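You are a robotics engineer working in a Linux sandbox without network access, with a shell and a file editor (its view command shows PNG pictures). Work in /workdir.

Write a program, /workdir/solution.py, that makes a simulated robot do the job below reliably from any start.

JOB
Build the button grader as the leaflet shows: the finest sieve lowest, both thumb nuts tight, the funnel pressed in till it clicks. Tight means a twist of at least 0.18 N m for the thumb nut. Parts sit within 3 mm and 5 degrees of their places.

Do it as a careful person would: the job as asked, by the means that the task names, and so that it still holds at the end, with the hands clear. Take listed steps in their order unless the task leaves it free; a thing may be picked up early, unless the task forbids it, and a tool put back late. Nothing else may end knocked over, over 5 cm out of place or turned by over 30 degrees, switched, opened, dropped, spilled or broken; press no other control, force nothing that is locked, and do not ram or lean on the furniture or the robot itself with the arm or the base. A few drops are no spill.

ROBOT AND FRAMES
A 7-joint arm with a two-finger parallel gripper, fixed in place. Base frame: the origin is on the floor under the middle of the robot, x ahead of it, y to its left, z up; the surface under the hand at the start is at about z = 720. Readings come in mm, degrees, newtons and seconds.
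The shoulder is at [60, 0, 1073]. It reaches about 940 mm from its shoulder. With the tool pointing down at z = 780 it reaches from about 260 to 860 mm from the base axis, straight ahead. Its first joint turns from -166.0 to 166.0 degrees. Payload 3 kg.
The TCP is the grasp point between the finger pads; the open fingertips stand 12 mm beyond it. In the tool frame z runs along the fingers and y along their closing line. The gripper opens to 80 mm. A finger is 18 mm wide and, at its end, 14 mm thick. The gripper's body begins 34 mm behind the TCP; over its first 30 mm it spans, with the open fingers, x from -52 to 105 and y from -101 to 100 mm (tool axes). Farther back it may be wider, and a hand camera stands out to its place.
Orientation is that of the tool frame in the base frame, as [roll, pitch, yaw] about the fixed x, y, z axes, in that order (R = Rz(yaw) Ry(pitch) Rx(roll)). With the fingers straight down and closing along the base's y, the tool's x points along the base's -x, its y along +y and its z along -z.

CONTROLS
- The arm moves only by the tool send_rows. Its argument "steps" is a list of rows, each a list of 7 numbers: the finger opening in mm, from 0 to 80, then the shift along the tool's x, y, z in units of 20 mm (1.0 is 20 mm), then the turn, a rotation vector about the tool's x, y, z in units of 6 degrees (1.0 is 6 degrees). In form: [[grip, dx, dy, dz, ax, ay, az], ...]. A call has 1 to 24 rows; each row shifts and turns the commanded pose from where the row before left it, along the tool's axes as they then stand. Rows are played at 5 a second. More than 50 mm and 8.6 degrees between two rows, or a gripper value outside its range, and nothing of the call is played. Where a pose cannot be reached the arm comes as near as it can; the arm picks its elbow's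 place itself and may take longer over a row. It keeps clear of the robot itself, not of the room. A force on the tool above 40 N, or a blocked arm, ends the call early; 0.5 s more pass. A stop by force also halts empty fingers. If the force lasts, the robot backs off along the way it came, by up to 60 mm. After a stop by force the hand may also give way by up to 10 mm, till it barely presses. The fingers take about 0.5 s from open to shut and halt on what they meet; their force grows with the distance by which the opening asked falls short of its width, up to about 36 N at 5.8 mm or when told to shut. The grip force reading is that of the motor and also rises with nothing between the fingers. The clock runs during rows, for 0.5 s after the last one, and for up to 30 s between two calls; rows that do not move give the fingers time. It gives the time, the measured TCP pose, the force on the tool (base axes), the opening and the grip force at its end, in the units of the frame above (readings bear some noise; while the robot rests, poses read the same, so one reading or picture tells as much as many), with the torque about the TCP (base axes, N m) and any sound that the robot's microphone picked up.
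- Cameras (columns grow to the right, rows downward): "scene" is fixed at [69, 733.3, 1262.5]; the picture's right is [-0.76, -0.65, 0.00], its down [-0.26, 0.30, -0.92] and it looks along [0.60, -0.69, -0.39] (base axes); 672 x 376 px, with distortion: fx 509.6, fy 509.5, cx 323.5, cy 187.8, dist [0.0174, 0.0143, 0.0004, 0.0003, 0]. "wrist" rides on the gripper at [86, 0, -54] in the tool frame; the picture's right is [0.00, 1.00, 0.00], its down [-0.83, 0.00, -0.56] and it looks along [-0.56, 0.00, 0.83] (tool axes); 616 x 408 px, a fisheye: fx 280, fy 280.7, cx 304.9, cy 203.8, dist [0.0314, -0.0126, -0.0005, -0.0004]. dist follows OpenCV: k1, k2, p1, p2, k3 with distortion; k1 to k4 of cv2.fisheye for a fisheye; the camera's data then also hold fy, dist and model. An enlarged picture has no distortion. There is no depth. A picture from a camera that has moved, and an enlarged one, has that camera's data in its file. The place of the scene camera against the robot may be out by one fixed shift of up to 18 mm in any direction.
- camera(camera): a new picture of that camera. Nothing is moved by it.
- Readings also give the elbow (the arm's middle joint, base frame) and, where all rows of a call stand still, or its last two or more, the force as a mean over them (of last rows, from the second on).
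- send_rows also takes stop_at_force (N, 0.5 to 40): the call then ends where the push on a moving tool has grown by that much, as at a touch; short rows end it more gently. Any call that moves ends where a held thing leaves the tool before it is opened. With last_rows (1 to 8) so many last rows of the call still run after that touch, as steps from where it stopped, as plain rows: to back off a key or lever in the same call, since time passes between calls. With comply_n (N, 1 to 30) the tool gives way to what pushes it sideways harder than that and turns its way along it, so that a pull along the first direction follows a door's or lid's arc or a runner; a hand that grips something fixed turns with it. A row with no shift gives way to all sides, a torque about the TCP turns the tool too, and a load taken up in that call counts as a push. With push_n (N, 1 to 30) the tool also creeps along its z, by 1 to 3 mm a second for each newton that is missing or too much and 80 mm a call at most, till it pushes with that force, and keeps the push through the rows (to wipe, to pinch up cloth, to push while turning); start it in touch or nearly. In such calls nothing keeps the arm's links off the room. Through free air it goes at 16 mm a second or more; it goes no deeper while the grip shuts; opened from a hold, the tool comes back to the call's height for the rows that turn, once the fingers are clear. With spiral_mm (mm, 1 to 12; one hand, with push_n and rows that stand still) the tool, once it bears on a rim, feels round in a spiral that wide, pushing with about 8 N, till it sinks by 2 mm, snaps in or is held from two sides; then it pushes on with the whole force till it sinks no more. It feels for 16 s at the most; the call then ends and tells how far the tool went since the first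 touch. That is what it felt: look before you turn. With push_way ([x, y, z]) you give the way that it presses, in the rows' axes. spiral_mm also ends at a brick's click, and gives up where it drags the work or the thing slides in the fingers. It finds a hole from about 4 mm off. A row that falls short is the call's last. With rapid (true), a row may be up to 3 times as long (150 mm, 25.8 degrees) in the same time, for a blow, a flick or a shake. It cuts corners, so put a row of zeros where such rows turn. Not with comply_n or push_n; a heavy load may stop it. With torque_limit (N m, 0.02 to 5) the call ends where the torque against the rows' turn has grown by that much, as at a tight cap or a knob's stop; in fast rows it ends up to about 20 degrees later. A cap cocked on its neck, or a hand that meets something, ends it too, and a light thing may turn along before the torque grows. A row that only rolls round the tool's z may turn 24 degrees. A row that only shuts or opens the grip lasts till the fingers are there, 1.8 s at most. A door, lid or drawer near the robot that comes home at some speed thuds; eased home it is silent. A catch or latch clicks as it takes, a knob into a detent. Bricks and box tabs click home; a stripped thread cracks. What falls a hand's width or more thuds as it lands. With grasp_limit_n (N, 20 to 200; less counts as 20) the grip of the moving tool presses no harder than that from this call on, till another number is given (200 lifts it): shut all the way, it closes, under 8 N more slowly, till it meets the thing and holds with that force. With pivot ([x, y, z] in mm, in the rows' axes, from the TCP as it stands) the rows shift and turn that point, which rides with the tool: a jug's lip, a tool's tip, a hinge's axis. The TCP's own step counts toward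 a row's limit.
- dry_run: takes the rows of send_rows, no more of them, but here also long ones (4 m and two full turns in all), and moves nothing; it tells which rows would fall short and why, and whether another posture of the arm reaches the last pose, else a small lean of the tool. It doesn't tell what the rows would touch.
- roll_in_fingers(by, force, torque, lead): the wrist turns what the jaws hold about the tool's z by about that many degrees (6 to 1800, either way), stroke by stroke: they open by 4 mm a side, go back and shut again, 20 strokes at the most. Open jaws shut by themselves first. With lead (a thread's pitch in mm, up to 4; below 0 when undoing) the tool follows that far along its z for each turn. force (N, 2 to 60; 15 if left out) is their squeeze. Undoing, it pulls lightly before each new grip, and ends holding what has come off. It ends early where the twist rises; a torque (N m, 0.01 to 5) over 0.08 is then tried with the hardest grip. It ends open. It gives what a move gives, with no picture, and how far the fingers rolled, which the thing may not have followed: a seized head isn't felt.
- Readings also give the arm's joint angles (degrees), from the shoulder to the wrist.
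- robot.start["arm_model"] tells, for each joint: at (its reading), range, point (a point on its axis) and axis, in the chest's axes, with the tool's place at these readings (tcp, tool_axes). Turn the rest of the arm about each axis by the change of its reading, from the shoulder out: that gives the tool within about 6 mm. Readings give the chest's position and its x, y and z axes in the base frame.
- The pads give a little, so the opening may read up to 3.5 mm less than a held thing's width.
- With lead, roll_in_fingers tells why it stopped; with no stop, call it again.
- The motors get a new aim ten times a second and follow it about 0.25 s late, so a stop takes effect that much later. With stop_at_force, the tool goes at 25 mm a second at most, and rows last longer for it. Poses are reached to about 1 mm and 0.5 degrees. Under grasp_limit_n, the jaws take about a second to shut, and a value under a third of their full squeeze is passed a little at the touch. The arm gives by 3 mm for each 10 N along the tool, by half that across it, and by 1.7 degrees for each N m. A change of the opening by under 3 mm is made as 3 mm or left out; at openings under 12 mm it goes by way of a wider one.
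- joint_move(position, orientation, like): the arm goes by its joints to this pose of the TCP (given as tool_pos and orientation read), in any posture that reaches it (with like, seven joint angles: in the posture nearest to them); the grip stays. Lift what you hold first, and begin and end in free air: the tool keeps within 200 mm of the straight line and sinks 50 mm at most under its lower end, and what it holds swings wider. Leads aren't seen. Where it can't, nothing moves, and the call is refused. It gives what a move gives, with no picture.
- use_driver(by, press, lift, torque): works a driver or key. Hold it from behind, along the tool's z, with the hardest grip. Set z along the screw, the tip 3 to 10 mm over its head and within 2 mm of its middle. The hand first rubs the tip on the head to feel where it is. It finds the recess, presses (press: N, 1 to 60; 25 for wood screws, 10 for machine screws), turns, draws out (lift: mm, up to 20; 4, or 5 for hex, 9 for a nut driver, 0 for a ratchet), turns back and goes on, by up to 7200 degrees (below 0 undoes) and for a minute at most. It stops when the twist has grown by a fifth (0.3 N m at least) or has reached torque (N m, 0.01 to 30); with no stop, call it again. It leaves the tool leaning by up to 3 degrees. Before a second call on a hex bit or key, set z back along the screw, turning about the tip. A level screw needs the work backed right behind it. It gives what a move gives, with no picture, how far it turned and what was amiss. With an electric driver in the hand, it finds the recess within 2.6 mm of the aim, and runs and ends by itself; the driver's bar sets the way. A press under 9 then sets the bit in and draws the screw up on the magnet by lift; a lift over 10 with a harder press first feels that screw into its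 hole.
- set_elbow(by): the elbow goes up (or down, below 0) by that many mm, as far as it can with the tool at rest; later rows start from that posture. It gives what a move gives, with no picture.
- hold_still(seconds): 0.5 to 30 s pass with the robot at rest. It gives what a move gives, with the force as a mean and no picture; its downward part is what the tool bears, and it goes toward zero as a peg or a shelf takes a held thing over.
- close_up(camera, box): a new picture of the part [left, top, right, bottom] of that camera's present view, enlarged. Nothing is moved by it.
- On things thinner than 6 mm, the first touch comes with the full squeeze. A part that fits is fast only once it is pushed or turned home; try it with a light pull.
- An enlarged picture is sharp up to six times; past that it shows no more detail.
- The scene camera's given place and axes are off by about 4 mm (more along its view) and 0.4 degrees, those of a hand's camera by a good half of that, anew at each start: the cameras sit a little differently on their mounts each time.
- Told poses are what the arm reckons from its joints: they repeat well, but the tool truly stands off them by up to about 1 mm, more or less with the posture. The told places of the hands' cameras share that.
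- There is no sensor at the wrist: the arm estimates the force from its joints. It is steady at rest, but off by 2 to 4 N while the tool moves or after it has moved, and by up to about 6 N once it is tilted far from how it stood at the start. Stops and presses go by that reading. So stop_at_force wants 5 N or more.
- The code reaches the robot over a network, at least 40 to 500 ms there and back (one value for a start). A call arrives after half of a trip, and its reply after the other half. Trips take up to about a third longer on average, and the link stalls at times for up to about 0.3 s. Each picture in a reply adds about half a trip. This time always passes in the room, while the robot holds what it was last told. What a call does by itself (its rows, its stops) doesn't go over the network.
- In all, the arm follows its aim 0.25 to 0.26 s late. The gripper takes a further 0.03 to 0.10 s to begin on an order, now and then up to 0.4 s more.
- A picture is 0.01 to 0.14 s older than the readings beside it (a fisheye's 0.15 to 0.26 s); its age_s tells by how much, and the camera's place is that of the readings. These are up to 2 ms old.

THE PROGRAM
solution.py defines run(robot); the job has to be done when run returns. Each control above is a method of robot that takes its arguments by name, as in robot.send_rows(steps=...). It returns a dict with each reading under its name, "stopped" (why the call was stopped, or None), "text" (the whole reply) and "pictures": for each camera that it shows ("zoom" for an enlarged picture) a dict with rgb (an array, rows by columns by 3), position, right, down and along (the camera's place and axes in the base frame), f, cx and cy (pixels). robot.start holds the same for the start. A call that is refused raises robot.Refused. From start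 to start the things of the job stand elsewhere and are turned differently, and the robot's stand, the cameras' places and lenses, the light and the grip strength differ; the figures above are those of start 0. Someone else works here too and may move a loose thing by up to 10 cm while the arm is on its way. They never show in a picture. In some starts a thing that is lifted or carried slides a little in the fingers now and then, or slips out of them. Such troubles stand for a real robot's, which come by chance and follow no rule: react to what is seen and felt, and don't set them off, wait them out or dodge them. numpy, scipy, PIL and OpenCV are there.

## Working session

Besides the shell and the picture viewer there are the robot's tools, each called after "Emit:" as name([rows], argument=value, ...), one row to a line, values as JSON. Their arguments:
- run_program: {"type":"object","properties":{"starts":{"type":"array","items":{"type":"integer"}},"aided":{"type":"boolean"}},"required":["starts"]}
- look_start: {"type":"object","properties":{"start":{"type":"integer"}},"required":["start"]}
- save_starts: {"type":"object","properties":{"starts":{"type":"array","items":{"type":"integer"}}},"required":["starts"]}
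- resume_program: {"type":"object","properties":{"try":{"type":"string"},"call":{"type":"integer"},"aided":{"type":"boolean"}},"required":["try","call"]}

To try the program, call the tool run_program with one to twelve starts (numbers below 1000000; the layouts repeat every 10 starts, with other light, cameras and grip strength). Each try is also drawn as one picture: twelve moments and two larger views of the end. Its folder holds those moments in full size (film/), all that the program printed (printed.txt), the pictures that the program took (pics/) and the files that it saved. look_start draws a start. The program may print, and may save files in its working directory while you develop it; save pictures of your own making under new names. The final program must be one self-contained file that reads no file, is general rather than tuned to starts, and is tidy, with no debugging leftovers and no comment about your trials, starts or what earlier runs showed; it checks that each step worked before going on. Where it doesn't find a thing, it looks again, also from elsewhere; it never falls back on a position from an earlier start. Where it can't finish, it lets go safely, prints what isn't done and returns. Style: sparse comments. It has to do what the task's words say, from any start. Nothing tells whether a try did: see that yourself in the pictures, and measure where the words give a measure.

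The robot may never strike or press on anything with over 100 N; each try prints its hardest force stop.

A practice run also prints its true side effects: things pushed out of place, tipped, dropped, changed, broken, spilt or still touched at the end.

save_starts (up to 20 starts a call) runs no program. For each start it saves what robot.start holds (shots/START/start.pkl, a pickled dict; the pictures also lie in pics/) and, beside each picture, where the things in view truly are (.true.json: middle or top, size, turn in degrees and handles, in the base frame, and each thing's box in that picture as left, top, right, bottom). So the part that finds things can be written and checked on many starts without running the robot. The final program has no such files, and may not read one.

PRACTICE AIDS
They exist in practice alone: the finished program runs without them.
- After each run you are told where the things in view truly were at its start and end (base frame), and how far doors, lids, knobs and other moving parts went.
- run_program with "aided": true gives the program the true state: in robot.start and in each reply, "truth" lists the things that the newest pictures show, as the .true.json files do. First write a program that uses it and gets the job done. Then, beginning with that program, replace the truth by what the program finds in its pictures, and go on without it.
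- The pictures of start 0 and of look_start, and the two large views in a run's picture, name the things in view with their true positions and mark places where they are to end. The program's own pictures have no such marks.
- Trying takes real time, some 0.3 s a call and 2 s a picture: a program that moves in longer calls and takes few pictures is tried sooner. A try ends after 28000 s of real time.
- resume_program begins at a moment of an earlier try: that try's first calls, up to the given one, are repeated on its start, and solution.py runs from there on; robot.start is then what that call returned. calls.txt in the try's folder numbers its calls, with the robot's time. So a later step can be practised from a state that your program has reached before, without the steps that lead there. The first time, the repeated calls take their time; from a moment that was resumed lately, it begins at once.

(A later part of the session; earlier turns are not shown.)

```bash
cd /workdir; cat src/b_vision.py
```

```text
# ---------------------------------------------------------------- pictures

def finger_balls(opening):
    """Spheres (x, y, z, radius) that cover both fingers, in tool axes."""
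    one = [(x, y, z, 5.0) for x in (-4.5, 4.5) for y in (4.5, 9.5) for z in (7.0, 0.0)]
    one += [(0, 9, -6, 10.0), (0, 17, -16, 11.0), (0, 22, -27, 12.0)]
    one = np.array(one) + np.multiply.outer(opening, [[0, 0.5, 0, 0]])
    return np.concatenate([one, one * [1, -1, 1, 1]], axis=-2)


class View:
    """A picture of the hand camera. mount is the shared correction of that camera's place."""

    def __init__(self, picture, tool, opening, mount):
        self.rgb, self.tool, self.mount = picture["rgb"], tool, mount
        self.told_position = np.array(picture["position"], float)
        u, _, vt = np.linalg.svd(np.array([picture[k] for k in ("right", "down", "along")], float))
        self.told_axes = u @ vt
        self.f = np.array([picture["f"], picture.get("fy", picture["f"])])
        self.centre = np.array([picture["cx"], picture["cy"]])
        self.fisheye = np.array(picture["dist"]) if picture.get("model") == "fisheye" else None
        self.tone = cv2.GaussianBlur(np.sqrt(self.rgb.astype(np.float32) + 8) * 16, (0, 0), 0.8)
        self.open = self.unblocked(opening)

    def camera(self, change=0.0):
        mount = self.mount + change
        return self.told_position + mount[:3] @ self.told_axes, turn(mount[3:]) @ self.told_axes

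    def bend(self, angle):
        return 1 + sum(k * angle ** (2 * i + 2) for i, k in enumerate(self.fisheye))

    def project(self, points, change=0.0):
        position, axes = self.camera(change)
        c = (points - position) @ axes.T
        if self.fisheye is None:
            return c[..., :2] / np.maximum(c[..., 2:], 1e-3) * self.f + self.centre
        off_axis = np.linalg.norm(c[..., :2], axis=-1, keepdims=True) + 1e-9
        angle = np.minimum(np.arctan2(off_axis, c[..., 2:]), 1.4)
        return c[..., :2] / off_axis * angle * self.bend(angle) * self.f + self.centre

    def rays(self, pixels):
        x = (pixels - self.centre) / self.f
        if self.fisheye is not None:
            angle = seen = np.linalg.norm(x, axis=-1, keepdims=True) + 1e-9
            for _ in range(5):
                angle = seen / self.bend(angle)
            x = x / seen * np.tan(np.minimum(angle, 1.5))
        return unit(np.concatenate([x, np.ones_like(x[..., :1])], axis=-1)) @ self.camera()[1]

    def grid(self, step=1):
        rows, columns = np.mgrid[:self.rgb.shape[0]:step, :self.rgb.shape[1]:step]
        return np.stack([columns, rows], axis=-1).astype(float)

    def unblocked(self, opening):
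        """1 where the picture shows the room rather than the hand or the lens's rim."""
        rays = self.rays(self.grid(2))
        position, axes = self.camera()
        free = rays @ axes[2] > np.cos(1.07)
        rays, eye = rays @ self.tool.R, self.tool.inverse().points(position)
        free &= rays[..., 2] > -0.36 * rays[..., 0]
        for ball in finger_balls(opening):
            to_ball = ball[:3] - eye
            free &= rays @ unit(to_ball) < np.sqrt(1 - (ball[3] + 0.8) ** 2 / (to_ball @ to_ball))
        free = cv2.resize(free.astype(np.float32), self.rgb.shape[1::-1], interpolation=cv2.INTER_NEAREST)
        return cv2.erode(free, np.ones((5, 5)), borderValue=0)

    def colours(self, points):
        pixels = self.project(points)[None]
        return sample(self.rgb, pixels)[0][sample(self.open, pixels)[0] > 0.9].astype(float)


def sample(image, pixels, method=cv2.INTER_LINEAR):
    return cv2.remap(image, np.clip(pixels, -9, 9999).astype(np.float32), None, method)


class Chart:
    """Edge directions on level planes round a point, pooled over several views."""

    def __init__(self, views, centre, reach, step):
        self.views, self.step, self.layers = views, step, {}
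        self.size = 8 * int(np.ceil(reach / step / 4))
        self.origin = np.array(centre[:2]) - (self.size - 1) * step / 2

    def cells(self, points):
        return (np.asarray(points)[..., :2] - self.origin) / self.step

    def rectified(self, view, z):
        """The view as it would lie on the plane at height z, and its weight there."""
        s = (np.arange(-1, self.size // 8 + 1) * 8 + 3.5) * self.step
        points = np.stack(np.meshgrid(s + self.origin[0], s + self.origin[1], [TABLE + z]), axis=-1)[:, :, 0]
        to_eye = view.camera()[0] - points
        sharpness = view.f[0] * to_eye[..., 2] / (to_eye ** 2).sum(axis=-1) * self.step
        coarse = np.dstack([view.project(points).clip(-2000, 3000), np.minimum(sharpness, 1) ** 2])
        fine = cv2.resize(coarse.astype(np.float32), None, fx=8, fy=8)[8:-8, 8:-8]
        blur = 0.4 * sharpness.max()
        tone = cv2.GaussianBlur(view.tone, (0, 0), blur) if blur > 0.6 else view.tone
        return sample(tone, fine[..., :2]), (sample(view.open, fine[..., :2]) > 0.99) * fine[..., 2]

    def layer(self, z):
        if z not in self.layers:
            total, weights = 0, 1e-3
            for view in self.views:
                image, weight = self.rectified(view, z)
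                gx, gy = (cv2.Sobel(image, -1, *d, scale=1 / 8) for d in ((1, 0), (0, 1)))
                xx, yy, xy = (gx * gx).sum(axis=2), (gy * gy).sum(axis=2), (gx * gy).sum(axis=2)
                total = total + (xx - yy + 2j * xy) * (weight / (xx + yy + 30))
                weights = weights + weight
            self.layers[z] = total / weights
        return self.layers[z]

    def match(self, points, tangents, xy):
        """How well the edges agree with the chart when shifted to each of the places xy."""
        normals = -np.exp(-2j * np.radians(azimuth(tangents)))
        cells = np.rint(self.cells(xy[:, None] + points[:, :2])).astype(int).clip(0, self.size - 1)
        return (self.layer(points[0, 2])[cells[..., 1], cells[..., 0]] * normals).real.mean(axis=1)

    def roundness(self, radius, z):
        half = int(radius / self.step) + 2
        y, x = np.mgrid[-half:half + 1, -half:half + 1]
        band = np.maximum(0, 1 - abs(np.hypot(x, y) - radius / self.step))
        kernel = band / band.sum() * np.exp(2j * np.arctan2(y, x))
        return sum(cv2.filter2D(np.float32(part(self.layer(z))), -1, np.float32(part(kernel)))
                   for part in (np.real, np.imag)).clip(0.01)

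    def find(self, kind, count):
        """The best places for a kind of part on the table, as (score, pose)."""
        shape = SHAPES[kind]
        circles = [(radius, z) for x, radius, z in shape.circles if x == 0]
        score = np.prod([self.roundness(*circle) for circle in circles], axis=0) ** (1 / len(circles))
        peaks = np.argwhere(score == ndimage.maximum_filter(score, int(circles[0][0] / self.step)))
        peaks = peaks[np.argsort(-score[tuple(peaks.T)])[:count * (6 if shape.slab else 1)]]
        found = []
        for row, column in peaks:
            xy, yaw, value = self.origin + np.array([column, row]) * self.step, 0.0, score[row, column]
            if shape.slab:
                near = xy + np.mgrid[-2:3, -2:3].reshape(2, -1).T * self.step
                outline = Shape(0, 0, (), shape.slab).top_edges()
                table = np.array([self.match(*(a @ R.T for a in outline), near)
                                  for R in turn(np.arange(0, 180, 1.5)[:, None] * UP)])
                i, j = np.unravel_index(table.argmax(), table.shape)
                xy, yaw, value = near[j], 1.5 * i, np.cbrt(value * max(table.max(), 0) ** 2)
            found.append((float(value), upright(xy, 0, yaw)))
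        return sorted(found, key=lambda item: -item[0])[:count]


class EdgeFit:
    """Lays a shape's edges on the edges in pictures, by moving its pose and the camera's mount.

    spread is the doubt about the pose: shifts along and turns about its own axes, through pivot.
    """

    def __init__(self, views, shape, pose, spread, pivot=(0, 0, 0), mount_spread=(0,) * 6):
        self.views, self.shape, self.start = views, shape, pose
        self.pivot = np.array(pivot, float)
        self.spread = np.r_[spread, mount_spread].astype(float)
        self.free = np.flatnonzero(self.spread)
        self.random = np.random.default_rng(0)

    def expand(self, x):
        change = np.zeros(12)
        change[self.free] = x * self.spread[self.free]
        R = turn(change[3:6])
        return self.start @ Pose(self.pivot + change[:3] - R @ self.pivot, R), change[6:]

    def probe(self, x, scale):
        """Edge strengths along the normals of the shape's edges, and how these move with x."""
        pose, mount = self.expand(x)
        nudged = [self.expand(x + 0.01 * e) for e in np.eye(len(x))]
        rows = []
        for view in self.views:
            points, tangents = self.shape.edges(pose.inverse().points(view.camera(mount)[0]))
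            pixels = view.project(pose.points(points), mount)
            seen = sample(view.open, pixels[None])[0] > 0.9
            points, tangents, pixels = points[seen], tangents[seen], pixels[seen]
            along = unit(view.project(pose.points(points + 0.1 * tangents), mount) - pixels)
            normal = along[:, ::-1] * [1, -1]
            slopes = [((view.project(p.points(points), m) - pixels) * normal).sum(axis=1) for p, m in nudged]
            rows.append((view, pixels, along, normal, np.stack(slopes, axis=1) * 100))
        slopes = np.vstack([row[-1] for row in rows])
        if len(slopes) < 20:
            raise Failed("the part is out of sight")
        typical = scale * np.median(np.linalg.norm(slopes, axis=1))
        width = int(np.clip(3.5 * typical, 4, 90))
        offsets = np.arange(-width - 0.5, width + 0.6, 0.5)[:, None]
        strengths = []
        for view, pixels, along, normal, _ in rows:
            if len(pixels):
                line = pixels[:, None] + normal[:, None] * offsets
                strips = [sample(view.tone, line + k * along[:, None], cv2.INTER_CUBIC) for k in (-2, 0, 2)]
                mean = sum(strips) / 3
                across = np.linalg.norm(mean[:, 2:] - mean[:, :-2], axis=2)
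                lengthwise = np.linalg.norm(strips[2] - strips[0], axis=2)[:, 1:-1] / 4
                strengths.append(np.maximum(across - lengthwise, 0) * sample(view.open, line[:, 1:-1]))
        g = np.vstack(strengths)
        peak = np.zeros_like(g)
        peak[:, 1:-1] = (g[:, 1:-1] > g[:, :-2]) & (g[:, 1:-1] >= g[:, 2:])
        return slopes, g, peak * g ** 2 / (g ** 2 + 36), width, typical

    def search(self, x, scale, count):
        """Good places near x, found by drawing many and breeding the best."""
        slopes, _, peaks, width, typical = self.probe(x, scale)
        sigma = 2 * max(0.7, typical / 5)
        table = np.minimum(ndimage.gaussian_filter1d(peaks, sigma, axis=1) * sigma * 2.5,
                           ndimage.maximum_filter1d(peaks, int(6 * sigma), axis=1))
        table[:, [0, -1]] = 0
        rows = np.arange(len(slopes))

        def value(steps):
            index = np.rint(2 * (steps @ slopes.T + width)).astype(int).clip(0, 2 * width * 2)
            return table[rows, index].mean(axis=1) - 0.003 * ((x + steps) ** 2).sum(axis=1)

        steps = self.random.normal(size=(min(4000, 150 * 2 ** len(x)), len(x))) * scale
        for narrowing in (0.3, 0.15):
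            best = steps[np.argsort(-value(steps))[:10 * count]]
            brood = best[:, None] + self.random.normal(size=(len(best), 40, len(x))) * scale * narrowing
            brood[:, 0] = best
            steps = brood[np.arange(len(best)), value(brood.reshape(-1, len(x))).reshape(len(best), -1).argmax(1)]
        chosen = []
        for step in steps[np.argsort(-value(steps))]:
            if len(chosen) < count and all(abs(slopes @ (step - c)).mean() > sigma / 2 for c in chosen):
                chosen.append(step)
        return [x + step for step in chosen], typical

    def polish(self, x):
        for tolerance in (1.5, 1.0, 0.7, 0.7):
            slopes, g, peaks, width, _ = self.probe(x, 0.0)
            offsets, rows = np.arange(g.shape[1]) / 2 - width, np.arange(len(g))
            i = (peaks / (1 + (offsets / tolerance) ** 2)).argmax(axis=1).clip(1, g.shape[1] - 2)
            a, b, c = g[rows, i - 1], g[rows, i], g[rows, i + 1]
            miss = offsets[i] + np.clip(0.25 * (a - c) / np.minimum(a - 2 * b + c, -1e-6), -0.3, 0.3)
            weight = peaks[rows, i] / (1 + (miss / tolerance) ** 2) ** 2
            x = x + np.linalg.solve(slopes.T @ (slopes * weight[:, None]) + np.eye(len(x)),
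                                    slopes.T @ (weight * miss) - x)
        return float(np.mean(peaks[rows, i] * np.exp(-0.5 * miss ** 2))), x

    def solve(self):
        """Returns the share of edges that were met, the pose and the change of the mount."""
        zero = np.zeros(len(self.free))
        guesses, first = self.search(zero, 1.0, 5)
        results = []
        for x in guesses + [zero]:
            scale = 0.3
            while first * scale > 0.8:
                x, scale = self.search(x, scale, 1)[0][0], scale * 0.35
            results.append(self.polish(x))
        score, x = max(results, key=lambda r: r[0] - 0.002 * r[1] @ r[1])
        return (score, *self.expand(x))


def fit(views, kind, pose, spread, pivot=(0, 0, 0)):
    try:
        return EdgeFit(views, SHAPES[kind], pose, spread, pivot).solve()[:2]
    except Failed:
        return 0.0, pose


def depth_points(a, b):
    """Points of the room that two nearby views agree on."""
    def local(image):
        return cv2.blur(image, (9, 9))

    def detail(image):
        return image - local(image)

    eye, rays = a.camera()[0], a.rays(a.grid(4))
    first, second = (detail(view.tone.mean(axis=2)) for view in (a, b))
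    nearness = np.linspace(1 / 900, 1 / 170, 90)
    agreement = []
    for n in nearness:
        pixels = cv2.resize(b.project(eye + rays / n).astype(np.float32), None, fx=4, fy=4)
        pixels = np.roll(pixels, (-1, -1), (0, 1)) / 2 + np.roll(pixels, (-2, -2), (0, 1)) / 2
        other = sample(second, pixels)
        score = local(first * other) / np.sqrt((local(first ** 2) + 0.5) * (local(other ** 2) + 0.5))
        agreement.append((score * local(a.open * sample(b.open, pixels)))[::4, ::4])
    agreement = np.array(agreement)
    best, score = agreement.argmax(axis=0), agreement.max(axis=0)
    rivals = np.where(abs(np.arange(len(nearness))[:, None, None] - best) > 4, agreement, -1).max(axis=0)
    sure = (score > 0.75) & (score > rivals + 0.25) & (best > 0) & (best < len(nearness) - 1)
    sure &= abs(best - ndimage.median_filter(best, 3)) <= 1
    before, after = (np.take_along_axis(agreement, (best + k).clip(0, len(nearness) - 1)[None], 0)[0] for k in (-1, 1))
    peak = best + 0.5 * (before - after) / np.minimum(before + after - 2 * score, -1e-3)
    return eye + rays[sure] / np.interp(peak[sure], np.arange(len(nearness)), nearness)[:, None]
```

```bash
cd /workdir; cat src/d_bench.py src/e_plan.py
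```

```text
# ---------------------------------------------------------------- what is where

FOOTPRINTS = {  # half sides, corner radius, top
    "base": (((84.1, 54.3), 0, PLATE_TOP),),
    "ring": (((0, 0), 45, 28),),
    "lid": (((0, 0), 45, 11), ((0, 0), 18, 34)),
    "bar": (((82, 27), 0, 10),),
    "nut": (((0, 0), 13.3, 14),),
    "funnel": (((0, 0), 29, 43),),
}


def ring_colour(views, pose):
    """Hue and saturation of a ring's wall, against the table beside it."""
    circle = heading(np.arange(0.0, 360, 10))
    wall = np.vstack([circle * WALL_RADIUS + UP * z for z in (12, 18, 24)])
    own, table = (np.median(np.vstack([view.colours(pose.points(points)) for view in views]), axis=0) + 1
                  for points in (wall, np.vstack([circle * 62, circle * 75])))
    balanced = own / table
    return cv2.cvtColor(np.float32([[balanced / balanced.max()]]), cv2.COLOR_RGB2HSV)[0, 0, :2]


def colour_misfit(name, hue, saturation):
    if name not in HUES:
        return 100 * max(0, saturation - 0.15)
    return abs(wrap(hue - HUES[name])) + 150 * max(0, 0.45 - saturation)


class Bench:
    """The table with the base, the loose parts and the parts already seated."""

    def __init__(self, arm):
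        self.arm, self.base, self.cloud, self.hull = arm, None, None, None
        self.loose, self.seated = {}, {}

    def seat(self, name):
        if name in NUTS:
            return self.base @ Pose(np.array([ROD_OFFSET * (2 * NUTS.index(name) - 1), 0, NUT_SEAT]))
        height = {"clamp bar": BAR_SEAT, "funnel": FUNNEL_SEAT}.get(name, PLATE_TOP + STACK_PITCH * ORDER.index(name))
        return self.base.shifted(UP * height)

    def room(self, things):
        """The room with the base, the surroundings and these parts, given by name and pose."""
        blocks = [(pose, *block) for name, pose in [("base", self.base), *things.items()]
                  for block in FOOTPRINTS[kind_of(name)]]
        rods = [(self.base @ Pose(np.array([x, 0, 0])), (0, 0), 3.4, ROD_TOP) for x in (-ROD_OFFSET, ROD_OFFSET)]
        return Room(blocks + rods, self.cloud)

    def room_now(self, without=None):
        return self.room({name: pose for name, pose in {**self.loose, **self.seated}.items() if name != without})

    def room_then(self, name):
        """The room as it will be when it is this part's turn."""
        turn_of = ORDER.index
        later = {other: pose for other, pose in self.loose.items() if turn_of(other) > turn_of(name)}
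        return self.room({**later, **{other: self.seat(other) for other in ORDER[:turn_of(name)]}})

    def travel(self, goal, load=None, careful=False):
        room = self.room_now() if self.base else Room([])
        room.blocks.append((upright((0, 0)), (2000, 2000), 0, 45 if self.base else 290))
        self.arm.travel(goal, room, load, careful)

    def look_from(self, angle, radius, z, roll=0):
        self.travel(Pose(*from_polar([angle, radius, z, 0, 0, roll])))
        return self.arm.look()

    def find_base(self):
        """Sweeps the room, beginning where the fixed camera aims."""
        scene = self.arm.robot.start["pictures"]["scene"]
        eye, along = np.array(scene["position"]), np.array(scene["along"])
        aim = azimuth(eye + along * (TABLE - eye[2]) / along[2] - SHOULDER)
        for swept in (0, -35, 35, -70, 70, -110, 110):
            angle = float(np.clip(aim + swept, -110, 85))
            if swept == 0:
                self.arm.leave_start([angle - 12, 560, 1090, 0, 0, 0])
            views = [self.look_from(angle + side, 560, 1090) for side in (-12, 12)]
            places = Chart(views, SHOULDER + 650 * heading(angle), 480, 1.5).find("base", 3)
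            fits = [(rough + score, pose) for rough, place in places
                    for score, pose in [fit(views, "base", place, (2, 2, 2, 0, 0, 1.5))]]
            score, pose = max(fits, key=lambda item: item[0])
            if score > 0.8 and self.measure_base(upright(pose.p, 0, pose.yaw), views):
                return views
        raise Failed("the base is nowhere to be seen")

    def measure_base(self, guess, views):
        """Looks at the base from three sides, which also tells how the camera sits on the hand."""
        self.base, close = guess, []
        angle, radius = polar(guess.p, pointing_down(0))[:2]
        for roll in (0, 90, -90):
            p, R = from_polar([angle, min(radius - 20, 740), 975, 0, 0, roll])
            self.travel(Pose(p + 50 * R[:, 0], R))
            view = self.arm.look()
            close += [view, *self.arm.zoom(view, guess.p + UP * 40, 260)]
        score, pose, mount = EdgeFit(close, SHAPES["base"], guess, (3, 3, 0, 0, 0, 1.5),
                                     mount_spread=(2, 2, 2, 0.3, 0.3, 0.3)).solve()
        if score < 0.45:
            self.base = None
            return False
        self.base = pose
        self.arm.mount += mount
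        views += [view for view in close if view.fisheye is not None]
        return True

    def survey(self):
        views = self.find_base()
        angle = azimuth(self.base.p - SHOULDER)
        pairs = [[self.look_from(min(angle + side, 100) + step, 600, 1050) for step in (-2.5, 2.5)] for side in (-24, 0, 24)]
        self.search(views + sum(pairs, []))
        self.hull = Delaunay([pose.p[:2] for pose in [self.base, *self.loose.values()]])
        self.map_surroundings([depth_points(*pair) for pair in pairs])

    def map_surroundings(self, clouds):
        """Keeps what two pairs of views saw standing clear of the table, other than the kit."""
        points = np.vstack([cloud[cKDTree(np.vstack(clouds[:i] + clouds[i + 1:])).query(cloud)[0] < 15]
                            for i, cloud in enumerate(clouds)])
        _, cell, counts = np.unique(points[:, :2] // 14, axis=0, return_inverse=True, return_counts=True)
        tops = np.array([np.median(points[cell.ravel() == i], axis=0) for i in np.flatnonzero(counts >= 2)])
        tops = tops[(tops[:, 2] > TABLE + 22) & (self.room_now().gaps(flat(tops), 0) > 18)]
        columns = [top - UP * drop for top in tops for drop in np.arange(0, top[2] - TABLE, 12)]
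        self.cloud = cKDTree(columns) if columns else None

    def search(self, views=()):
        """Finds the parts that are not yet seated, looking from more places while one is missing."""
        angle, views = azimuth(self.base.p - SHOULDER), list(views)
        wanted = [name for name in ORDER if name not in self.seated]
        rounds = [[(side, 600, 1050, 0) for side in (-24, 0, 24)] + [(10, 470, 1070, 0), (-10, 470, 1070, 0)],
                  [(-40, 500, 1070, 0), (-12, 700, 1010, -80), (0, 740, 1010, -175), (12, 700, 1010, 80), (40, 500, 1070, 0)]]
        for stations in ([[]] if views else []) + rounds:
            views += [self.look_from(min(angle + side, 105), *rest) for side, *rest in stations]
            self.loose = self.identify(views, wanted)
            if len(self.loose) == len(wanted):
                return

    def identify(self, views, wanted):
        chart, found = Chart(views, self.base.p, 540, 1.25), {}

        def sightings(kind, count, least):
            return [pose for score, pose in chart.find(kind, count) if score > least
                    and self.room({**found, **self.seated}).gaps(pose.p, 0) > 5]

        for kind in ("lid", "bar", "funnel"):
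            names = [name for name in wanted if kind_of(name) == kind]
            found.update(zip(names, sightings(kind, 2, 0.52) if names else ()))
        names = [name for name in wanted if name in RINGS]
        rings = sightings("ring", len(names) + 2, 0.55)[:len(names)] if names else []
        if rings:
            colours = [ring_colour(views, pose) for pose in rings]
            misfit = np.array([[colour_misfit(name, *colour) for colour in colours] for name in names])
            found.update((names[i], rings[j]) for i, j in zip(*linear_sum_assignment(misfit ** 2)) if misfit[i, j] < 30)
        found.update(zip([name for name in wanted if name in NUTS], sightings("nut", 5, 0.6)))
        return found


# ---------------------------------------------------------------- choosing grips

@dataclass
class Handling:
    opening: float          # of the fingers on their way in and out
    width: float            # that they read while they hold the part
    heights: tuple          # of the TCP over the part's underside, the surest first
    play: tuple             # how far the part may shift and turn in the fingers
    pitches: range          # of the tool about its closing line
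    leans: tuple = (0,)     # of the tool across it; the part tips as the fingers shut
    walls: tuple = (0,)     # places of the TCP along the closing line
    offsets: range = (0,)   # and across it
    slides: tuple = (0,)    # of the part on the table as the fingers shut


HANDLING = {
    "ring": Handling(18, 5.5, (21, 31), (2.5, 1, 3, 3, 5, 0), range(-40, 41, 10), (0, 8, 16), (WALL_RADIUS, -WALL_RADIUS)),
    "lid": Handling(50, 36, (27, 35), (2.5, 0.7, 3, 1, 5, 0), range(-30, 31, 10)),
    "bar": Handling(62, 53.1, (13.8,), (3, 0.7, 2, 1.5, 4, 1), range(-35, 36, 7), (0, -4, 4), (0,), range(-72, 73, 12), (0, -9, 9)),
    "nut": Handling(35, 25, (15,), (2, 0.5, 2, 0.5, 4, 0), range(-35, 36, 7)),
    "funnel": Handling(70, 57, (38,), (2.5, 0.7, 3, 1, 5, 0), range(-35, 36, 7)),
}
ENOUGH_ROOM, AMPLE_ROOM = 7.0, 18.0


@dataclass
class Grip:
    """The tool's pose in the part's frame as it takes hold, and once the fingers have squared the part."""
    taking: Pose
    holding: Pose
    opening: float
    cost: float
    seats: bool             # whether the part can be seated without another grip


@cache
def grips(kind):
    h, pad, options = HANDLING[kind], np.array([0, 0, 7.0]), []
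    for z, pitch, lean, y, x, slide in product(h.heights, h.pitches, h.leans, h.walls, h.offsets, h.slides):
        pitched, opening = turn([0, pitch, 0]), h.opening + 2 * abs(slide)
        dip = 9 * np.sin(np.radians(abs(pitch))) + 5 * np.cos(np.radians(pitch)) - 5
        holding = Pose(np.array([x, y, z + dip]), pointing_down(0)) @ Pose(pad - pitched @ pad, pitched)
        rise = 0 if y else (opening / 2 + 9) * np.sin(np.radians(abs(lean)))
        taking = Pose(holding.p + [0, slide, rise], turn([-lean if y > 0 else lean, 0, 0]) @ holding.R)
        cost = 0.1 * abs(pitch) + 0.5 * abs(lean) + 0.04 * abs(x) + 0.15 * abs(slide) + 0.4 * (z - h.heights[0])
        seats = kind == "lid" or (pitch == 0 and abs(x) < 20 and z == h.heights[0])
        options.append(Grip(taking, holding, opening, cost, seats))
    return options


def underside(kind, holding):
    """Points of a held part's underside, in tool axes."""
    outline = flat(SHAPES[kind].top_edges()[0][::4])
    return holding.inverse().points(np.vstack([outline, 0.6 * outline[::2], np.zeros(3)]))


def rate(room, kind, places, tools, openings=None, step=4.0):
    """Rates each tool pose, given in the part's frame, at each place and each turn that leaves the part alike.

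    Returns the best turn's room to spare, and the part's yaw for it, by place and tool pose.
    """
    yaws = np.arange(0, 360, 180.0 if kind == "bar" else step)
    turned = np.array([place.R for place in places])[:, None] @ turn(yaws[:, None] * UP)
    p = np.array([place.p for place in places])[:, None, None] + np.einsum("ayij,tj->atyi", turned, [t.p for t in tools])
    R = turned[:, None] @ np.array([t.R for t in tools])[None, :, None]
    p, R, shape = p.reshape(-1, 3), R.reshape(-1, 3, 3), p.shape[:3]
    openings = np.broadcast_to(np.reshape(openings or HANDLING[kind].opening, (-1, 1)), shape).ravel()
    spare = np.minimum(room.clearance(p, R, openings), AMPLE_ROOM)
    spare = (spare - abs(polar(p, R)[:, 5] - 20) / 150).reshape(shape)
    return spare.max(axis=2), yaws[spare.argmax(axis=2)]


def best_turn(room, kind, place, tool, opening=None):
    spare, yaw = rate(room, kind, [place], [tool], opening, step=2.0)
    return spare[0, 0], place @ Pose(np.zeros(3), turn(UP * yaw[0, 0]))


def headroom(room, kind, place):
    """How far a part stays from tall things when it is lifted straight up."""
    return room.gaps(place.points(underside(kind, Pose(np.zeros(3)))) + UP * 70, 0).min()


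def choose_grip(bench, name, room, to_seat):
    """The room to spare and the best grip for taking a part from where it lies."""
    kind = kind_of(name)
    options = [grip for grip in grips(kind) if grip.seats or not to_seat]
    spare = rate(room, kind, [bench.loose[name]], [grip.taking for grip in options],
                 [grip.opening for grip in options])[0][0]
    if to_seat:
        spare = np.minimum(spare, rate(bench.room({}), kind, [bench.seat(name)], [grip.holding for grip in options])[0][0])
    best = np.argmax(spare + 3 * np.minimum(spare - ENOUGH_ROOM, 0) - [grip.cost for grip in options])
    return min(spare[best], headroom(room, kind, bench.loose[name]) + 2), options[best]


def choose_spot(bench, name, holding, shunned=()):
    """A free place on the table where the held part can be set down and later be taken squarely."""
    kind, now = kind_of(name), bench.room_now(without=name)
    now.blocks += [(pose, (0, 0), 30, 30) for pose in shunned]
    grid = np.stack(np.meshgrid(*map(np.arange, bench.hull.min_bound, bench.hull.max_bound, (24, 24))), -1).reshape(-1, 2)
    spots = [upright(xy, 0, yaw) for xy in grid[bench.hull.find_simplex(grid) >= 0]
             for yaw in (range(0, 180, 30) if kind == "bar" else (0,))]
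    outline = underside(kind, Pose(np.zeros(3)))
    free = now.gaps(np.array([spot.points(outline) for spot in spots]), 0).min(axis=1).clip(0, 45)
    chosen = np.argsort(-free)[:250]
    spots, free = [spots[i] for i in chosen], free[chosen]
    square = min(grips(kind), key=lambda grip: grip.cost).taking
    spare = np.minimum(rate(now, kind, spots, [holding], step=30.0)[0], rate(bench.room_then(name), kind, spots, [square], step=30.0)[0])
    way = np.array([np.linalg.norm(spot.p - bench.arm.pose.p) for spot in spots])
    return spots[np.argmax(np.minimum(spare[:, 0], 2 * free - 6) + 0.2 * free - 0.01 * way)]
```

```bash
cd /workdir; cat src/f_job.py; cat dev/rec.py dev/mk.py dev/res.py dev/tr.py
```

```text
# ---------------------------------------------------------------- the job

HOVER, GOOD_FIT = 60.0, 0.4
SNUG, TIGHT = 0.2, 0.3
APPROACH = {"ring": 20, "lid": 20, "bar": 40, "nut": 19, "funnel": 25}


class Job:
    def __init__(self, robot):
        self.arm = Arm(robot)
        self.bench = Bench(self.arm)
        self.held = self.holding = None
        self.tight = set()

    def sight(self, name, expected, spread, pivot=(0, 0, 0)):
        """Measures a part near where it is expected; None where it isn't there."""
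        shape = SHAPES[kind_of(name)]
        views = [self.arm.look()]
        views += self.arm.zoom(views[0], expected.points(UP * shape.height), 2 * shape.radius + 35)
        score, pose = fit(views, kind_of(name), expected, spread, pivot)
        return pose if score > GOOD_FIT else None

    def take(self, name, to_seat):
        arm, bench, kind = self.arm, self.bench, kind_of(name)
        for attempt in range(3):
            room, planned = bench.room_now(without=name), bench.loose[name]
            grip = choose_grip(bench, name, room, to_seat)[1]
            spare, place = best_turn(room, kind, planned, grip.taking, grip.opening)
            if spare < -2:
                raise Failed("there is no room for the hand")
            arm.grip(grip.opening)
            hover = (place @ grip.taking).shifted(UP * HOVER)
            bench.travel(hover, careful=spare < 12)
            place = self.sight(name, place, (3, 3, 0, 0, 0, 2 * (kind == "bar")))
            if place is None:
                raise Failed("it is not where it was")
            bench.loose[name] = place
            if np.linalg.norm(place.p - planned.p) < max(4, spare - 4):
                break
        tool = place @ grip.taking
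        arm.move(tool.shifted(UP * 28), tolerance=1.0, pace=10)
        if arm.feel(tool) > 3.5:
            raise Failed("the hand met something on its way down")
        arm.grip(0)
        if abs(arm.width - HANDLING[kind].width) > 3:
            raise Failed("the fingers missed it")
        self.held, self.holding = name, grip.holding
        del bench.loose[name]
        arm.rise(HOVER)
        if headroom(room, kind, place) < 5:
            arm.move(arm.pose.shifted(15 * unit(flat(place.p - bench.base.p))), pace=8)

    def measure_hold(self):
        """Finds how the part really sits in the fingers."""
        handling = HANDLING[kind_of(self.held)]
        if abs(self.arm.width - handling.width) > 3:
            raise Failed("it slipped out of the fingers")
        pose = self.sight(self.held, self.arm.pose @ self.holding.inverse(), handling.play, self.holding.points(UP * 6))
        if pose is None:
            raise Failed("it can't be made out in the fingers")
        self.holding = pose.inverse() @ self.arm.pose

    def carry_over(self, place, height, room):
        """Brings the held part level and centred over a place; returns the tool's pose for setting it down."""
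        arm, kind = self.arm, kind_of(self.held)
        spare, place = best_turn(room, kind, place, self.holding)
        self.bench.travel((place @ self.holding).shifted(UP * (height + 15)), underside(kind, self.holding), spare < 12)
        self.measure_hold()
        tool = place @ self.holding
        arm.move(tool.shifted(UP * height), tolerance=0.6)
        return tool

    def let_go(self):
        self.arm.grip(HANDLING[kind_of(self.held)].opening)
        self.held = None
        self.arm.rise(HOVER)

    def set_aside(self):
        name, shunned = self.held, []
        for attempt in range(3):
            spot = choose_spot(self.bench, name, self.holding, shunned)
            if self.arm.feel(self.carry_over(spot, 25, self.bench.room_now()), beyond=4) < 3.5:
                break
            shunned.append(spot)
            self.arm.rise(HOVER)
        lying = self.arm.pose @ self.holding.inverse()
        self.bench.loose[name] = upright(lying.p, 0, lying.yaw)
        self.let_go()

    def lower_onto_seat(self):
        seat, height = self.bench.seat(self.held), APPROACH[kind_of(self.held)]
        if self.held in NUTS:
            seat = seat.shifted(UP * THREAD_LENGTH)
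        for attempt in range(3):
            tool = self.carry_over(seat, height, self.bench.room(self.bench.loose))
            if self.arm.feel(tool, beyond=4, slack=2.5) < 2.5:
                return
            self.arm.call("send_rows", steps=[[0] * 7] * 4, push_n=8, spiral_mm=3)
            if self.arm.feel(tool, beyond=4, slack=2.5) < 2.5:
                return
            self.arm.rise(height)
        raise Failed("it does not go onto its seat")

    def press_home(self):
        clicks = self.arm.clicks
        for force in (14, 18, 22, 26, 30):
            self.arm.call("send_rows", steps=[[0] * 7] * 8, push_n=force)
            if self.arm.clicks > clicks:
                return
        raise Failed("it does not click")

    def turn_nut(self, name, by, torque):
        """Turns a nut down its rod; True where it takes that torque."""
        arm, bench = self.arm, self.bench
        nut = bench.seated[name]
        if self.held is None:
            arm.move(Pose(nut.p + UP * 16.5, pointing_down(arm.pose.yaw)), tolerance=1.0, pace=15)
        stopped = arm.call("roll_in_fingers", by=by, force=20, torque=torque, lead=THREAD_LEAD)
        arm.opening, self.held = arm.width, None
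        height = max(nut.p[2] - THREAD_LEAD * arm.state["fingers rolled"] / 360, bench.seat(name).p[2])
        bench.seated[name] = nut.shifted(UP * (height - nut.p[2]))
        return "torque" in (stopped or "")

    def run_down(self, name):
        """Screws a nut down to the bar and no farther: one nut alone would tip it."""
        self.bench.seated[name] = self.bench.seat(name).shifted(UP * THREAD_LENGTH)
        for half in range(2):
            if self.turn_nut(name, 180 * THREAD_LENGTH / THREAD_LEAD, SNUG):
                break
        self.arm.rise(HOVER)

    def tighten(self):
        arm, bench = self.arm, self.bench
        for name in NUTS[::-1] * 6:
            if name not in self.tight:
                square = Pose(UP * 16.5, pointing_down(0))
                place = best_turn(bench.room({}), "nut", bench.seated[name], square)[1]
                bench.travel((place @ square).shifted(UP * 45))
                # Near their limit the fingers may slip on a tight nut, which then still takes the lesser torque.
                if self.turn_nut(name, 200, SNUG) and (self.turn_nut(name, 90, TIGHT) or self.turn_nut(name, 90, SNUG)):
                    self.tight.add(name)
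                arm.rise(45)

    def install(self, name):
        self.take(name, to_seat=True)
        self.lower_onto_seat()
        if name == "funnel":
            self.press_home()
        if name in NUTS:
            self.run_down(name)
        else:
            self.let_go()
        seat = self.bench.seat(name)
        pose = self.sight(name, seat, (1.5, 1.5, 2.5, 2.5, 2.5, 1 * (name == "clamp bar")))
        self.bench.seated[name] = seat

    def bring_in(self, current):
        """Moves parts that can't be taken squarely where they lie, before the growing stack shuts them in."""
        bench = self.bench
        for name in [name for name in ORDER if name in bench.loose]:
            then = bench.room_then(name)
            square = choose_grip(bench, name, then, True)[0]
            if square >= ENOUGH_ROOM:
                continue
            now, later = (choose_grip(bench, name, room, False)[0] for room in (bench.room_now(without=name), then))
            if now > square + 1 if name == current else now > max(later + 2, ENOUGH_ROOM):
                self.take(name, to_seat=False)
                self.set_aside()

    def recover(self):
        if self.held and abs(self.arm.width - HANDLING[kind_of(self.held)].width) < 3:
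            self.arm.rise(HOVER)
            self.set_aside()
        self.held = None
        self.arm.rise(HOVER)
        self.bench.search()

    def build(self):
        self.bench.survey()
        for name in ORDER:
            for attempt in range(5):
                try:
                    if name not in self.bench.loose:
                        raise Failed("it is nowhere to be seen")
                    self.bring_in(name)
                    self.install(name)
                    break
                except Failed as trouble:
                    print(f"{name}: {trouble}")
                    self.recover()
            else:
                return
            if name == NUTS[-1]:
                self.tighten()


def run(robot):
    job = Job(robot)
    try:
        job.build()
    except Failed as trouble:
        print(trouble)
    left = [name for name in ORDER if name not in job.bench.seated] + [f"tighten {n}" for n in NUTS if n not in job.tight]
    print("Not done: " + ", ".join(left) if left else "The grader is built.")
import pickle as _pk
_n=[0]
_init=View.__init__
def _rec(self, picture, tool, opening, mount):
    _init(self, picture, tool, opening, mount)
    self.tag=_n[0]
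    _pk.dump(dict(pictures={'w':picture}, tool_pos=tool.p.tolist(), orientation=Rotation.from_matrix(tool.R).as_euler('xyz',degrees=True).tolist(), gripper_width=opening, mount=mount.copy()), open(f'v{_n[0]:03d}.pkl','wb'))
    _n[0]+=1
View.__init__=_rec
np.set_printoptions(precision=1,suppress=True,linewidth=170)
import time as _t
_log=open('log.txt','w')
def _L(*a):
    print(*a,file=_log,flush=True)
_calls=[0]
_call=Arm.call
def _c(self,control,**k):
    try: return _call(self,control,**k)
    finally:
        s=self.state; kk={a:b for a,b in k.items() if a!='steps'}
        extra=[l for l in s['text'].split('\n') if not l.startswith(('clock','tool_pos','orientation','ft_force','wrist_torque','gripper','joint','elbow','chest','stops so','mean force','truth'))]
        if control!='hold_still': _L('   ',s['clock'],control,len(k.get('steps',[])),kk if control!='joint_move' else '',s['tool_pos'],s['orientation'],'F',s['ft_force'],'w',s['gripper_width'],s['gripper_force'],[e[:150] for e in extra] or '')
Arm.call=_c
_fit=fit
def fit(views,kind,pose,spread,pivot=(0,0,0)):
    t=_t.process_time(); s,p=_fit(views,kind,pose,spread,pivot); d=pose.inverse()@p
    _L(f'  fit {kind} v{views[0].tag} score {s:.2f} at',p.p,f'tilt {p.tilt:.1f} change',d.p,rotvec(d.R),f'{_t.process_time()-t:.1f}s')
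    T=[t for t in _truth[0] if (kind in t['name'] or kind=='ring' and t['name'] in RINGS)]
    if T:
        c=p.points(UP*SHAPES[kind].height/2); t=min(T,key=lambda t:np.linalg.norm(t['centre']-c)); _L('      truth',t['name'],t['centre'],'tilt',t['tilt'],'yaw',t['yaw'],'err',c-t['centre'])
    _pk.dump(([v.tag for v in views],kind,(pose.p,pose.R),spread,pivot,s,(p.p,p.R)),open(f'fit{views[0].tag:03d}.pkl','wb'))
    return s,p
def _trace(cls,name,show=lambda r:''):
    f=getattr(cls,name)
    def g(self,*a,**k):
        _L(name,*[x for x in a if isinstance(x,(str,bool))],{a:b for a,b in k.items() if isinstance(b,(str,bool))} or '')
        r=f(self,*a,**k)
        if show(r): _L(' ->',name,show(r))
        return r
    setattr(cls,name,g)
for _m in ('take','set_aside','lower_onto_seat','press_home','run_down','tighten','recover'): _trace(Job,_m)
_trace(Bench,'search'); _trace(Arm,'feel',lambda r:f'{r:.1f}')
_bt=best_turn
def best_turn(room,kind,place,tool,opening=None):
    s,p=_bt(room,kind,place,tool,opening); t=p@tool
    _L(f'  best_turn spare {s:.0f} place',p.p,'grip',tool.p,f'tilt {tool.tilt:.0f} roll {polar(t.p,t.R)[5]:.0f}'); return s,p
_inst=Job.install
def _snap(self,name):
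    b=self.bench; P=lambda p:(p.p,p.R)
    _pk.dump(dict(clock=self.arm.state['clock'],mount=self.arm.mount,opening=self.arm.opening,base=P(b.base),loose={n:P(p) for n,p in b.loose.items()},seated={n:P(p) for n,p in b.seated.items()},hull=b.hull.points,cloud=None if b.cloud is None else b.cloud.data.astype(np.float32)),open(f'snap_{name.split()[0]}.pkl','wb'))
    return _inst(self,name)
Job.install=_snap

_truth=[[]]
_look=Arm.look
class _Spy:
    def __init__(s,r): s._r=r
    def __getattr__(s,n):
        f=getattr(s._r,n)
        if n!='camera': return f
        def g(**k):
            r=f(**k); _truth[0]=r.get('truth',[]); _pk.dump(_truth[0],open(f't{_n[0]:03d}.pkl','wb')); return r
        return g
_run=run
def run(robot): _run(_Spy(robot))
_print=print
def print(*a,**k):
    if not k: _L('PRINT',*a)
    _print(*a,**k)
"""mk.py [extra.py]: writes solution.py from src (+ a throw-away tail)"""
import sys, glob
src=''.join(open(f).read() for f in sorted(glob.glob('/workdir/src/[a-z]_*.py')))
for f in sys.argv[1:]: src+='\n\n'+open(f).read()
compile(src,'solution.py','exec')
open('/workdir/solution.py','w').write(src)
"""res.py RUN SNAP tail.py: solution = src + rec + restore(snap) + tail"""
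import sys,subprocess,base64,zlib
run,snap,tail=sys.argv[1:4]
b=base64.b64encode(zlib.compress(open(f'/workdir/runs/{run}/snap_{snap}.pkl','rb').read())).decode()
open('/tmp/restore.py','w').write(f'''
import base64,zlib
def restore(robot):
    d=_pk.loads(zlib.decompress(base64.b64decode("{b}")))
    job=Job(_Spy(robot)); b=job.bench
    job.arm.mount+=d['mount']; job.arm.opening=d['opening']; b.base=Pose(*d['base'])
    b.loose={{n:Pose(*p) for n,p in d['loose'].items()}}; b.seated={{n:Pose(*p) for n,p in d['seated'].items()}}
    b.hull=Delaunay(d['hull']); b.cloud=None if d['cloud'] is None else cKDTree(d['cloud'])
    return job
def TR(job,names=('lid','bar','nut'),lo=860):
    T=[t for t in job.arm.robot.camera(camera='wrist')['truth'] if any(n in t['name'] for n in names) and t['centre'][2]>lo]
    return ' | '.join(f"{{t['name'].split()[-1]}} {{[int(c) for c in t['centre']]}} t{{t['tilt']}} y{{t['yaw']:.0f}} {{[int(c) for c in t['foot_top_z']]}}" for t in T)
''')
subprocess.run(['python','/workdir/dev/mk.py','/workdir/dev/rec.py','/tmp/restore.py',tail],check=True)
import sys,pickle,glob
run=sys.argv[1]; names=sys.argv[2].split(','); lo=float(sys.argv[3]) if len(sys.argv)>3 else 0
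last=None
for f in sorted(glob.glob(f'/workdir/runs/{run}/t[0-9]*.pkl')):
    T=[t for t in pickle.load(open(f,'rb')) if any(n in t['name'] for n in names) and t['centre'][2]>lo]
    o=' | '.join(f"{t['name'].split()[-1] if 'sieve' not in t['name'].split()[-1] else t['name'].split()[0]} {[int(c) for c in t['centre']]} t{t['tilt']} y{t['yaw']:.0f} {[int(c) for c in t['foot_top_z']]}" for t in T)
    if o!=last and o: print(f[-7:-4],o)
    last=o
```

```bash
cd /workdir; ls runs | tail -14; for s in 21 14; do echo == $s; grep -n "PRINT" runs/024_start$s/log.txt; n=$(grep -n "PRINT.*arm stopped" runs/024_start$s/log.txt | head -1 | cut -d: -f1); sed -n "$((n-22)),$((n+6))p" runs/024_start$s/log.txt | cut -c1-260; done
```

```text
022_start28
023_start13
024_start14
024_start20
024_start21
024_start22
024_start23
024_start25
024_start26
024_start27
024_start29
024_start34
024_start35
024_start38
== 21
186:PRINT red sieve: it is not where it was
363:PRINT second thumb nut: the arm stopped: stopped in row 8: the force on the tool passed its limit at 40 N (the readings are from after the stop); the commanded pose is now the measured one
471:PRINT The grader is built.
    477.4 send_rows 1 {} [645.3, -308.3, 941.1] [-179.8, -0.1, 131.7] F [-1.2, 1.8, -1.4] w 26.2 26.3 
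    478.4 joint_move 0  [645.6, -307.9, 940.8] [-179.7, -0.1, 131.7] F [-0.5, 0.9, -1.3] w 26.2 25.5 
  fit nut v75 score 0.66 at [ 645.4 -308.1  926.8] tilt 0.4 change [-0.1  0.2  1. ] [ 0.1  0.2 -0. ] 0.1s
      truth thumb nut [645.0, -308.0, 933.0] tilt 0 yaw 1.0 err [ 0.4 -0.1  0.8]
    480.6 send_rows 1 {} [645.5, -308.6, 925.1] [179.7, -0.2, 131.7] F [-1.5, 1.7, -1.8] w 26.2 25.8 
    481.5 send_rows 1 {} [644.6, -308.0, 925.0] [179.7, -0.1, 132.2] F [-1.2, 2.3, -2.1] w 26.2 26.2 
    482.2 send_rows 1 {} [645.4, -307.1, 925.4] [-179.7, -0.1, 132.2] F [-1.7, 1.6, -1.7] w 26.2 26.3 
    483.1 send_rows 1 {} [646.0, -308.3, 925.2] [179.7, -0.2, 131.7] F [-1.5, 1.6, -0.8] w 26.2 25.7 
feel 
    484.8 send_rows 3 {'stop_at_force': 7} [645.2, -308.2, 906.4] [179.7, -0.1, 131.7] F [0.5, 1.2, -0.1] w 26.2 25.5 ["stopped in row 3: the force on the tool changed by as much as was asked; the commanded pose now lies on the row's line, as far along as the 
 -> feel 0.3
run_down first thumb nut 
    544.6 roll_in_fingers 0 {'by': 990.0, 'force': 20, 'torque': 0.2, 'lead': 1.0} [645.1, -308.0, 903.1] [180.0, -1.1, 41.1] F [-0.1, 1.0, -0.1] w 41.4 0.0 ['fingers rolled: 990.0', 'strokes: 7']
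    545.4 send_rows 1 {} [645.1, -307.7, 906.2] [179.8, -0.1, 41.1] F [-0.3, 0.9, -0.5] w 41.4 0.0 
    604.6 roll_in_fingers 0 {'by': 990.0, 'force': 20, 'torque': 0.2, 'lead': 1.0} [645.4, -307.5, 903.5] [-179.6, 0.0, 20.1] F [-0.2, 0.7, -1.0] w 41.2 0.1 ['fingers rolled: 920.0', 'strokes: 6']
    606.0 send_rows 4 {} [645.1, -307.8, 963.9] [-179.6, 0.0, 20.1] F [-1.6, 1.4, -0.2] w 41.2 0.0 
  fit nut v77 score 0.54 at [ 646.  -307.3  888.4] tilt 0.9 change [ 0.5 -0.8  1.9] [ 0.3 -0.8  0. ] 0.1s
      truth thumb nut [645.0, -308.0, 893.0] tilt 0 yaw -113.0 err [1.  0.6 2.4]
take second thumb nut {'to_seat': True}
  best_turn spare 18 place [742.1 -81.7 720. ] grip [ 0.  0. 15.] tilt 0 roll 61
    608.9 send_rows 2 {} [645.3, -307.8, 963.6] [-179.6, 0.0, 20.1] F [-1.6, 1.2, -0.1] w 35.2 0.1 
    611.1 send_rows 15 {} [692.4, -223.8, 898.2] [-179.7, 0.4, 56.9] F [-2.9, 0.2, 3.1] w 35.2 0.1 ['stopped in row 8: the force on the tool passed its limit at 40 N (the readings are from after the stop); the commanded pose is now the measured one']
PRINT second thumb nut: the arm stopped: stopped in row 8: the force on the tool passed its limit at 40 N (the readings are from after the stop); the commanded pose is now the measured one
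recover 
    612.5 send_rows 4 {} [692.2, -222.8, 957.5] [-179.8, 0.3, 56.7] F [-1.0, 1.3, -1.5] w 35.2 0.0 
search 
    615.7 send_rows 13 {} [475.0, -434.4, 1050.3] [179.9, 0.0, 133.9] F [-0.3, 1.8, 0.0] w 35.2 0.1 
    617.3 joint_move 0  [475.5, -434.8, 1050.2] [-179.9, -0.1, 133.7] F [-1.8, 1.9, -0.7] w 35.2 0.1 
    621.0 send_rows 9 {} [614.2, -226.8, 1051.2] [179.8, 0.3, 157.9] F [-0.7, 2.3, -0.5] w 35.2 0.1 
== 14
391:PRINT second thumb nut: the arm stopped: stopped in row 12: the force on the tool passed its limit at 40 N (the readings are from after the stop); the commanded pose is now the measured one
526:PRINT The grader is built.
  best_turn spare 18 place [322.5 645.6 892. ] grip [ 0.  0. 15.] tilt 0 roll 20
    473.4 send_rows 7 {} [473.2, 525.4, 954.6] [179.9, 0.1, -63.8] F [-0.1, -0.3, -1.2] w 26.0 38.6 
    477.2 send_rows 16 {} [322.3, 645.4, 954.4] [-180.0, 0.0, -132.1] F [0.3, 0.7, -0.1] w 26.0 39.4 
    477.9 send_rows 1 {} [322.5, 645.7, 941.5] [180.0, 0.0, -132.0] F [0.3, -0.4, 0.5] w 26.0 39.5 
  fit nut v72 score 0.64 at [322.2 645.2 928.1] tilt 0.4 change [0.6 0.1 1.6] [-0.2  0.4 -0. ] 0.1s
      truth thumb nut [322.0, 645.0, 934.0] tilt 2 yaw 3.0 err [0.2 0.1 1.1]
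    480.2 send_rows 1 {} [323.0, 646.4, 924.1] [-179.9, -0.2, -132.6] F [-0.2, 0.1, 0.5] w 26.0 38.8 
    480.9 send_rows 1 {} [323.0, 646.4, 924.1] [-179.9, -0.2, -132.0] F [0.9, 0.8, 0.5] w 26.0 38.8 
feel 
    482.6 send_rows 3 {'stop_at_force': 7} [323.0, 645.6, 906.0] [-179.4, -0.4, -132.2] F [1.0, -0.4, 0.6] w 25.7 39.1 ["stopped in row 3: the force on the tool changed by as much as was asked; the commanded pose now lies on the row's line, as far along as the
 -> feel 0.7
run_down first thumb nut 
    543.3 roll_in_fingers 0 {'by': 990.0, 'force': 20, 'torque': 0.2, 'lead': 1.0} [323.0, 644.6, 903.9] [-179.6, -0.2, 137.7] F [-0.1, 0.4, 0.1] w 40.3 0.1 ['fingers rolled: 990.0', 'strokes: 7']
    544.0 send_rows 1 {} [322.8, 645.8, 905.8] [179.9, -0.3, 137.7] F [-0.2, -0.1, -1.1] w 40.3 0.1 
    603.3 roll_in_fingers 0 {'by': 990.0, 'force': 20, 'torque': 0.2, 'lead': 1.0} [322.3, 645.2, 903.3] [179.7, -0.3, 127.5] F [1.1, 0.4, 1.5] w 39.5 0.0 ['fingers rolled: 910.0', 'strokes: 6']
    604.6 send_rows 4 {} [322.4, 645.0, 962.8] [179.7, -0.2, 127.5] F [0.4, 1.1, -0.5] w 39.5 0.2 
  fit nut v74 score 0.46 at [323.6 644.2 885.8] tilt 0.2 change [ 1.  -1.4 -0.7] [0.2 0.1 0. ] 0.1s
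      truth thumb nut [322.0, 645.0, 894.0] tilt 0 yaw -88.0 err [ 1.6 -0.8 -1.2]
take second thumb nut {'to_seat': False}
  best_turn spare 18 place [264.9 804.7 720. ] grip [ 1.7 -0.  16.8] tilt 14 roll 18
    607.9 send_rows 2 {} [322.4, 645.2, 962.7] [179.7, -0.3, 127.5] F [0.3, 1.0, 0.1] w 35.4 0.0 
    610.9 send_rows 19 {} [296.5, 729.4, 874.8] [174.6, 5.1, -173.5] F [0.6, -0.4, 0.3] w 35.4 0.0 ['stopped in row 12: the force on the tool passed its limit at 40 N (the readings are from after the stop); the commanded pose is now the measured one']
PRINT second thumb nut: the arm stopped: stopped in row 12: the force on the tool passed its limit at 40 N (the readings are from after the stop); the commanded pose is now the measured one
recover 
    612.2 send_rows 4 {} [296.4, 728.8, 934.9] [174.5, 5.1, -173.5] F [2.3, 1.5, 0.3] w 35.4 0.2 
search 
    615.6 send_rows 14 {} [527.0, 376.4, 1049.7] [179.8, 0.0, -141.4] F [0.1, 1.4, 1.1] w 35.4 0.0 
    618.9 send_rows 8 {} [333.6, 533.4, 1049.6] [180.0, -0.1, -116.9] F [1.1, 0.4, 0.2] w 35.4 0.1 
    620.1 joint_move 0  [333.9, 533.3, 1049.7] [179.8, -0.1, -116.9] F [0.5, -0.4, -0.6] w 35.4 0.1 
```

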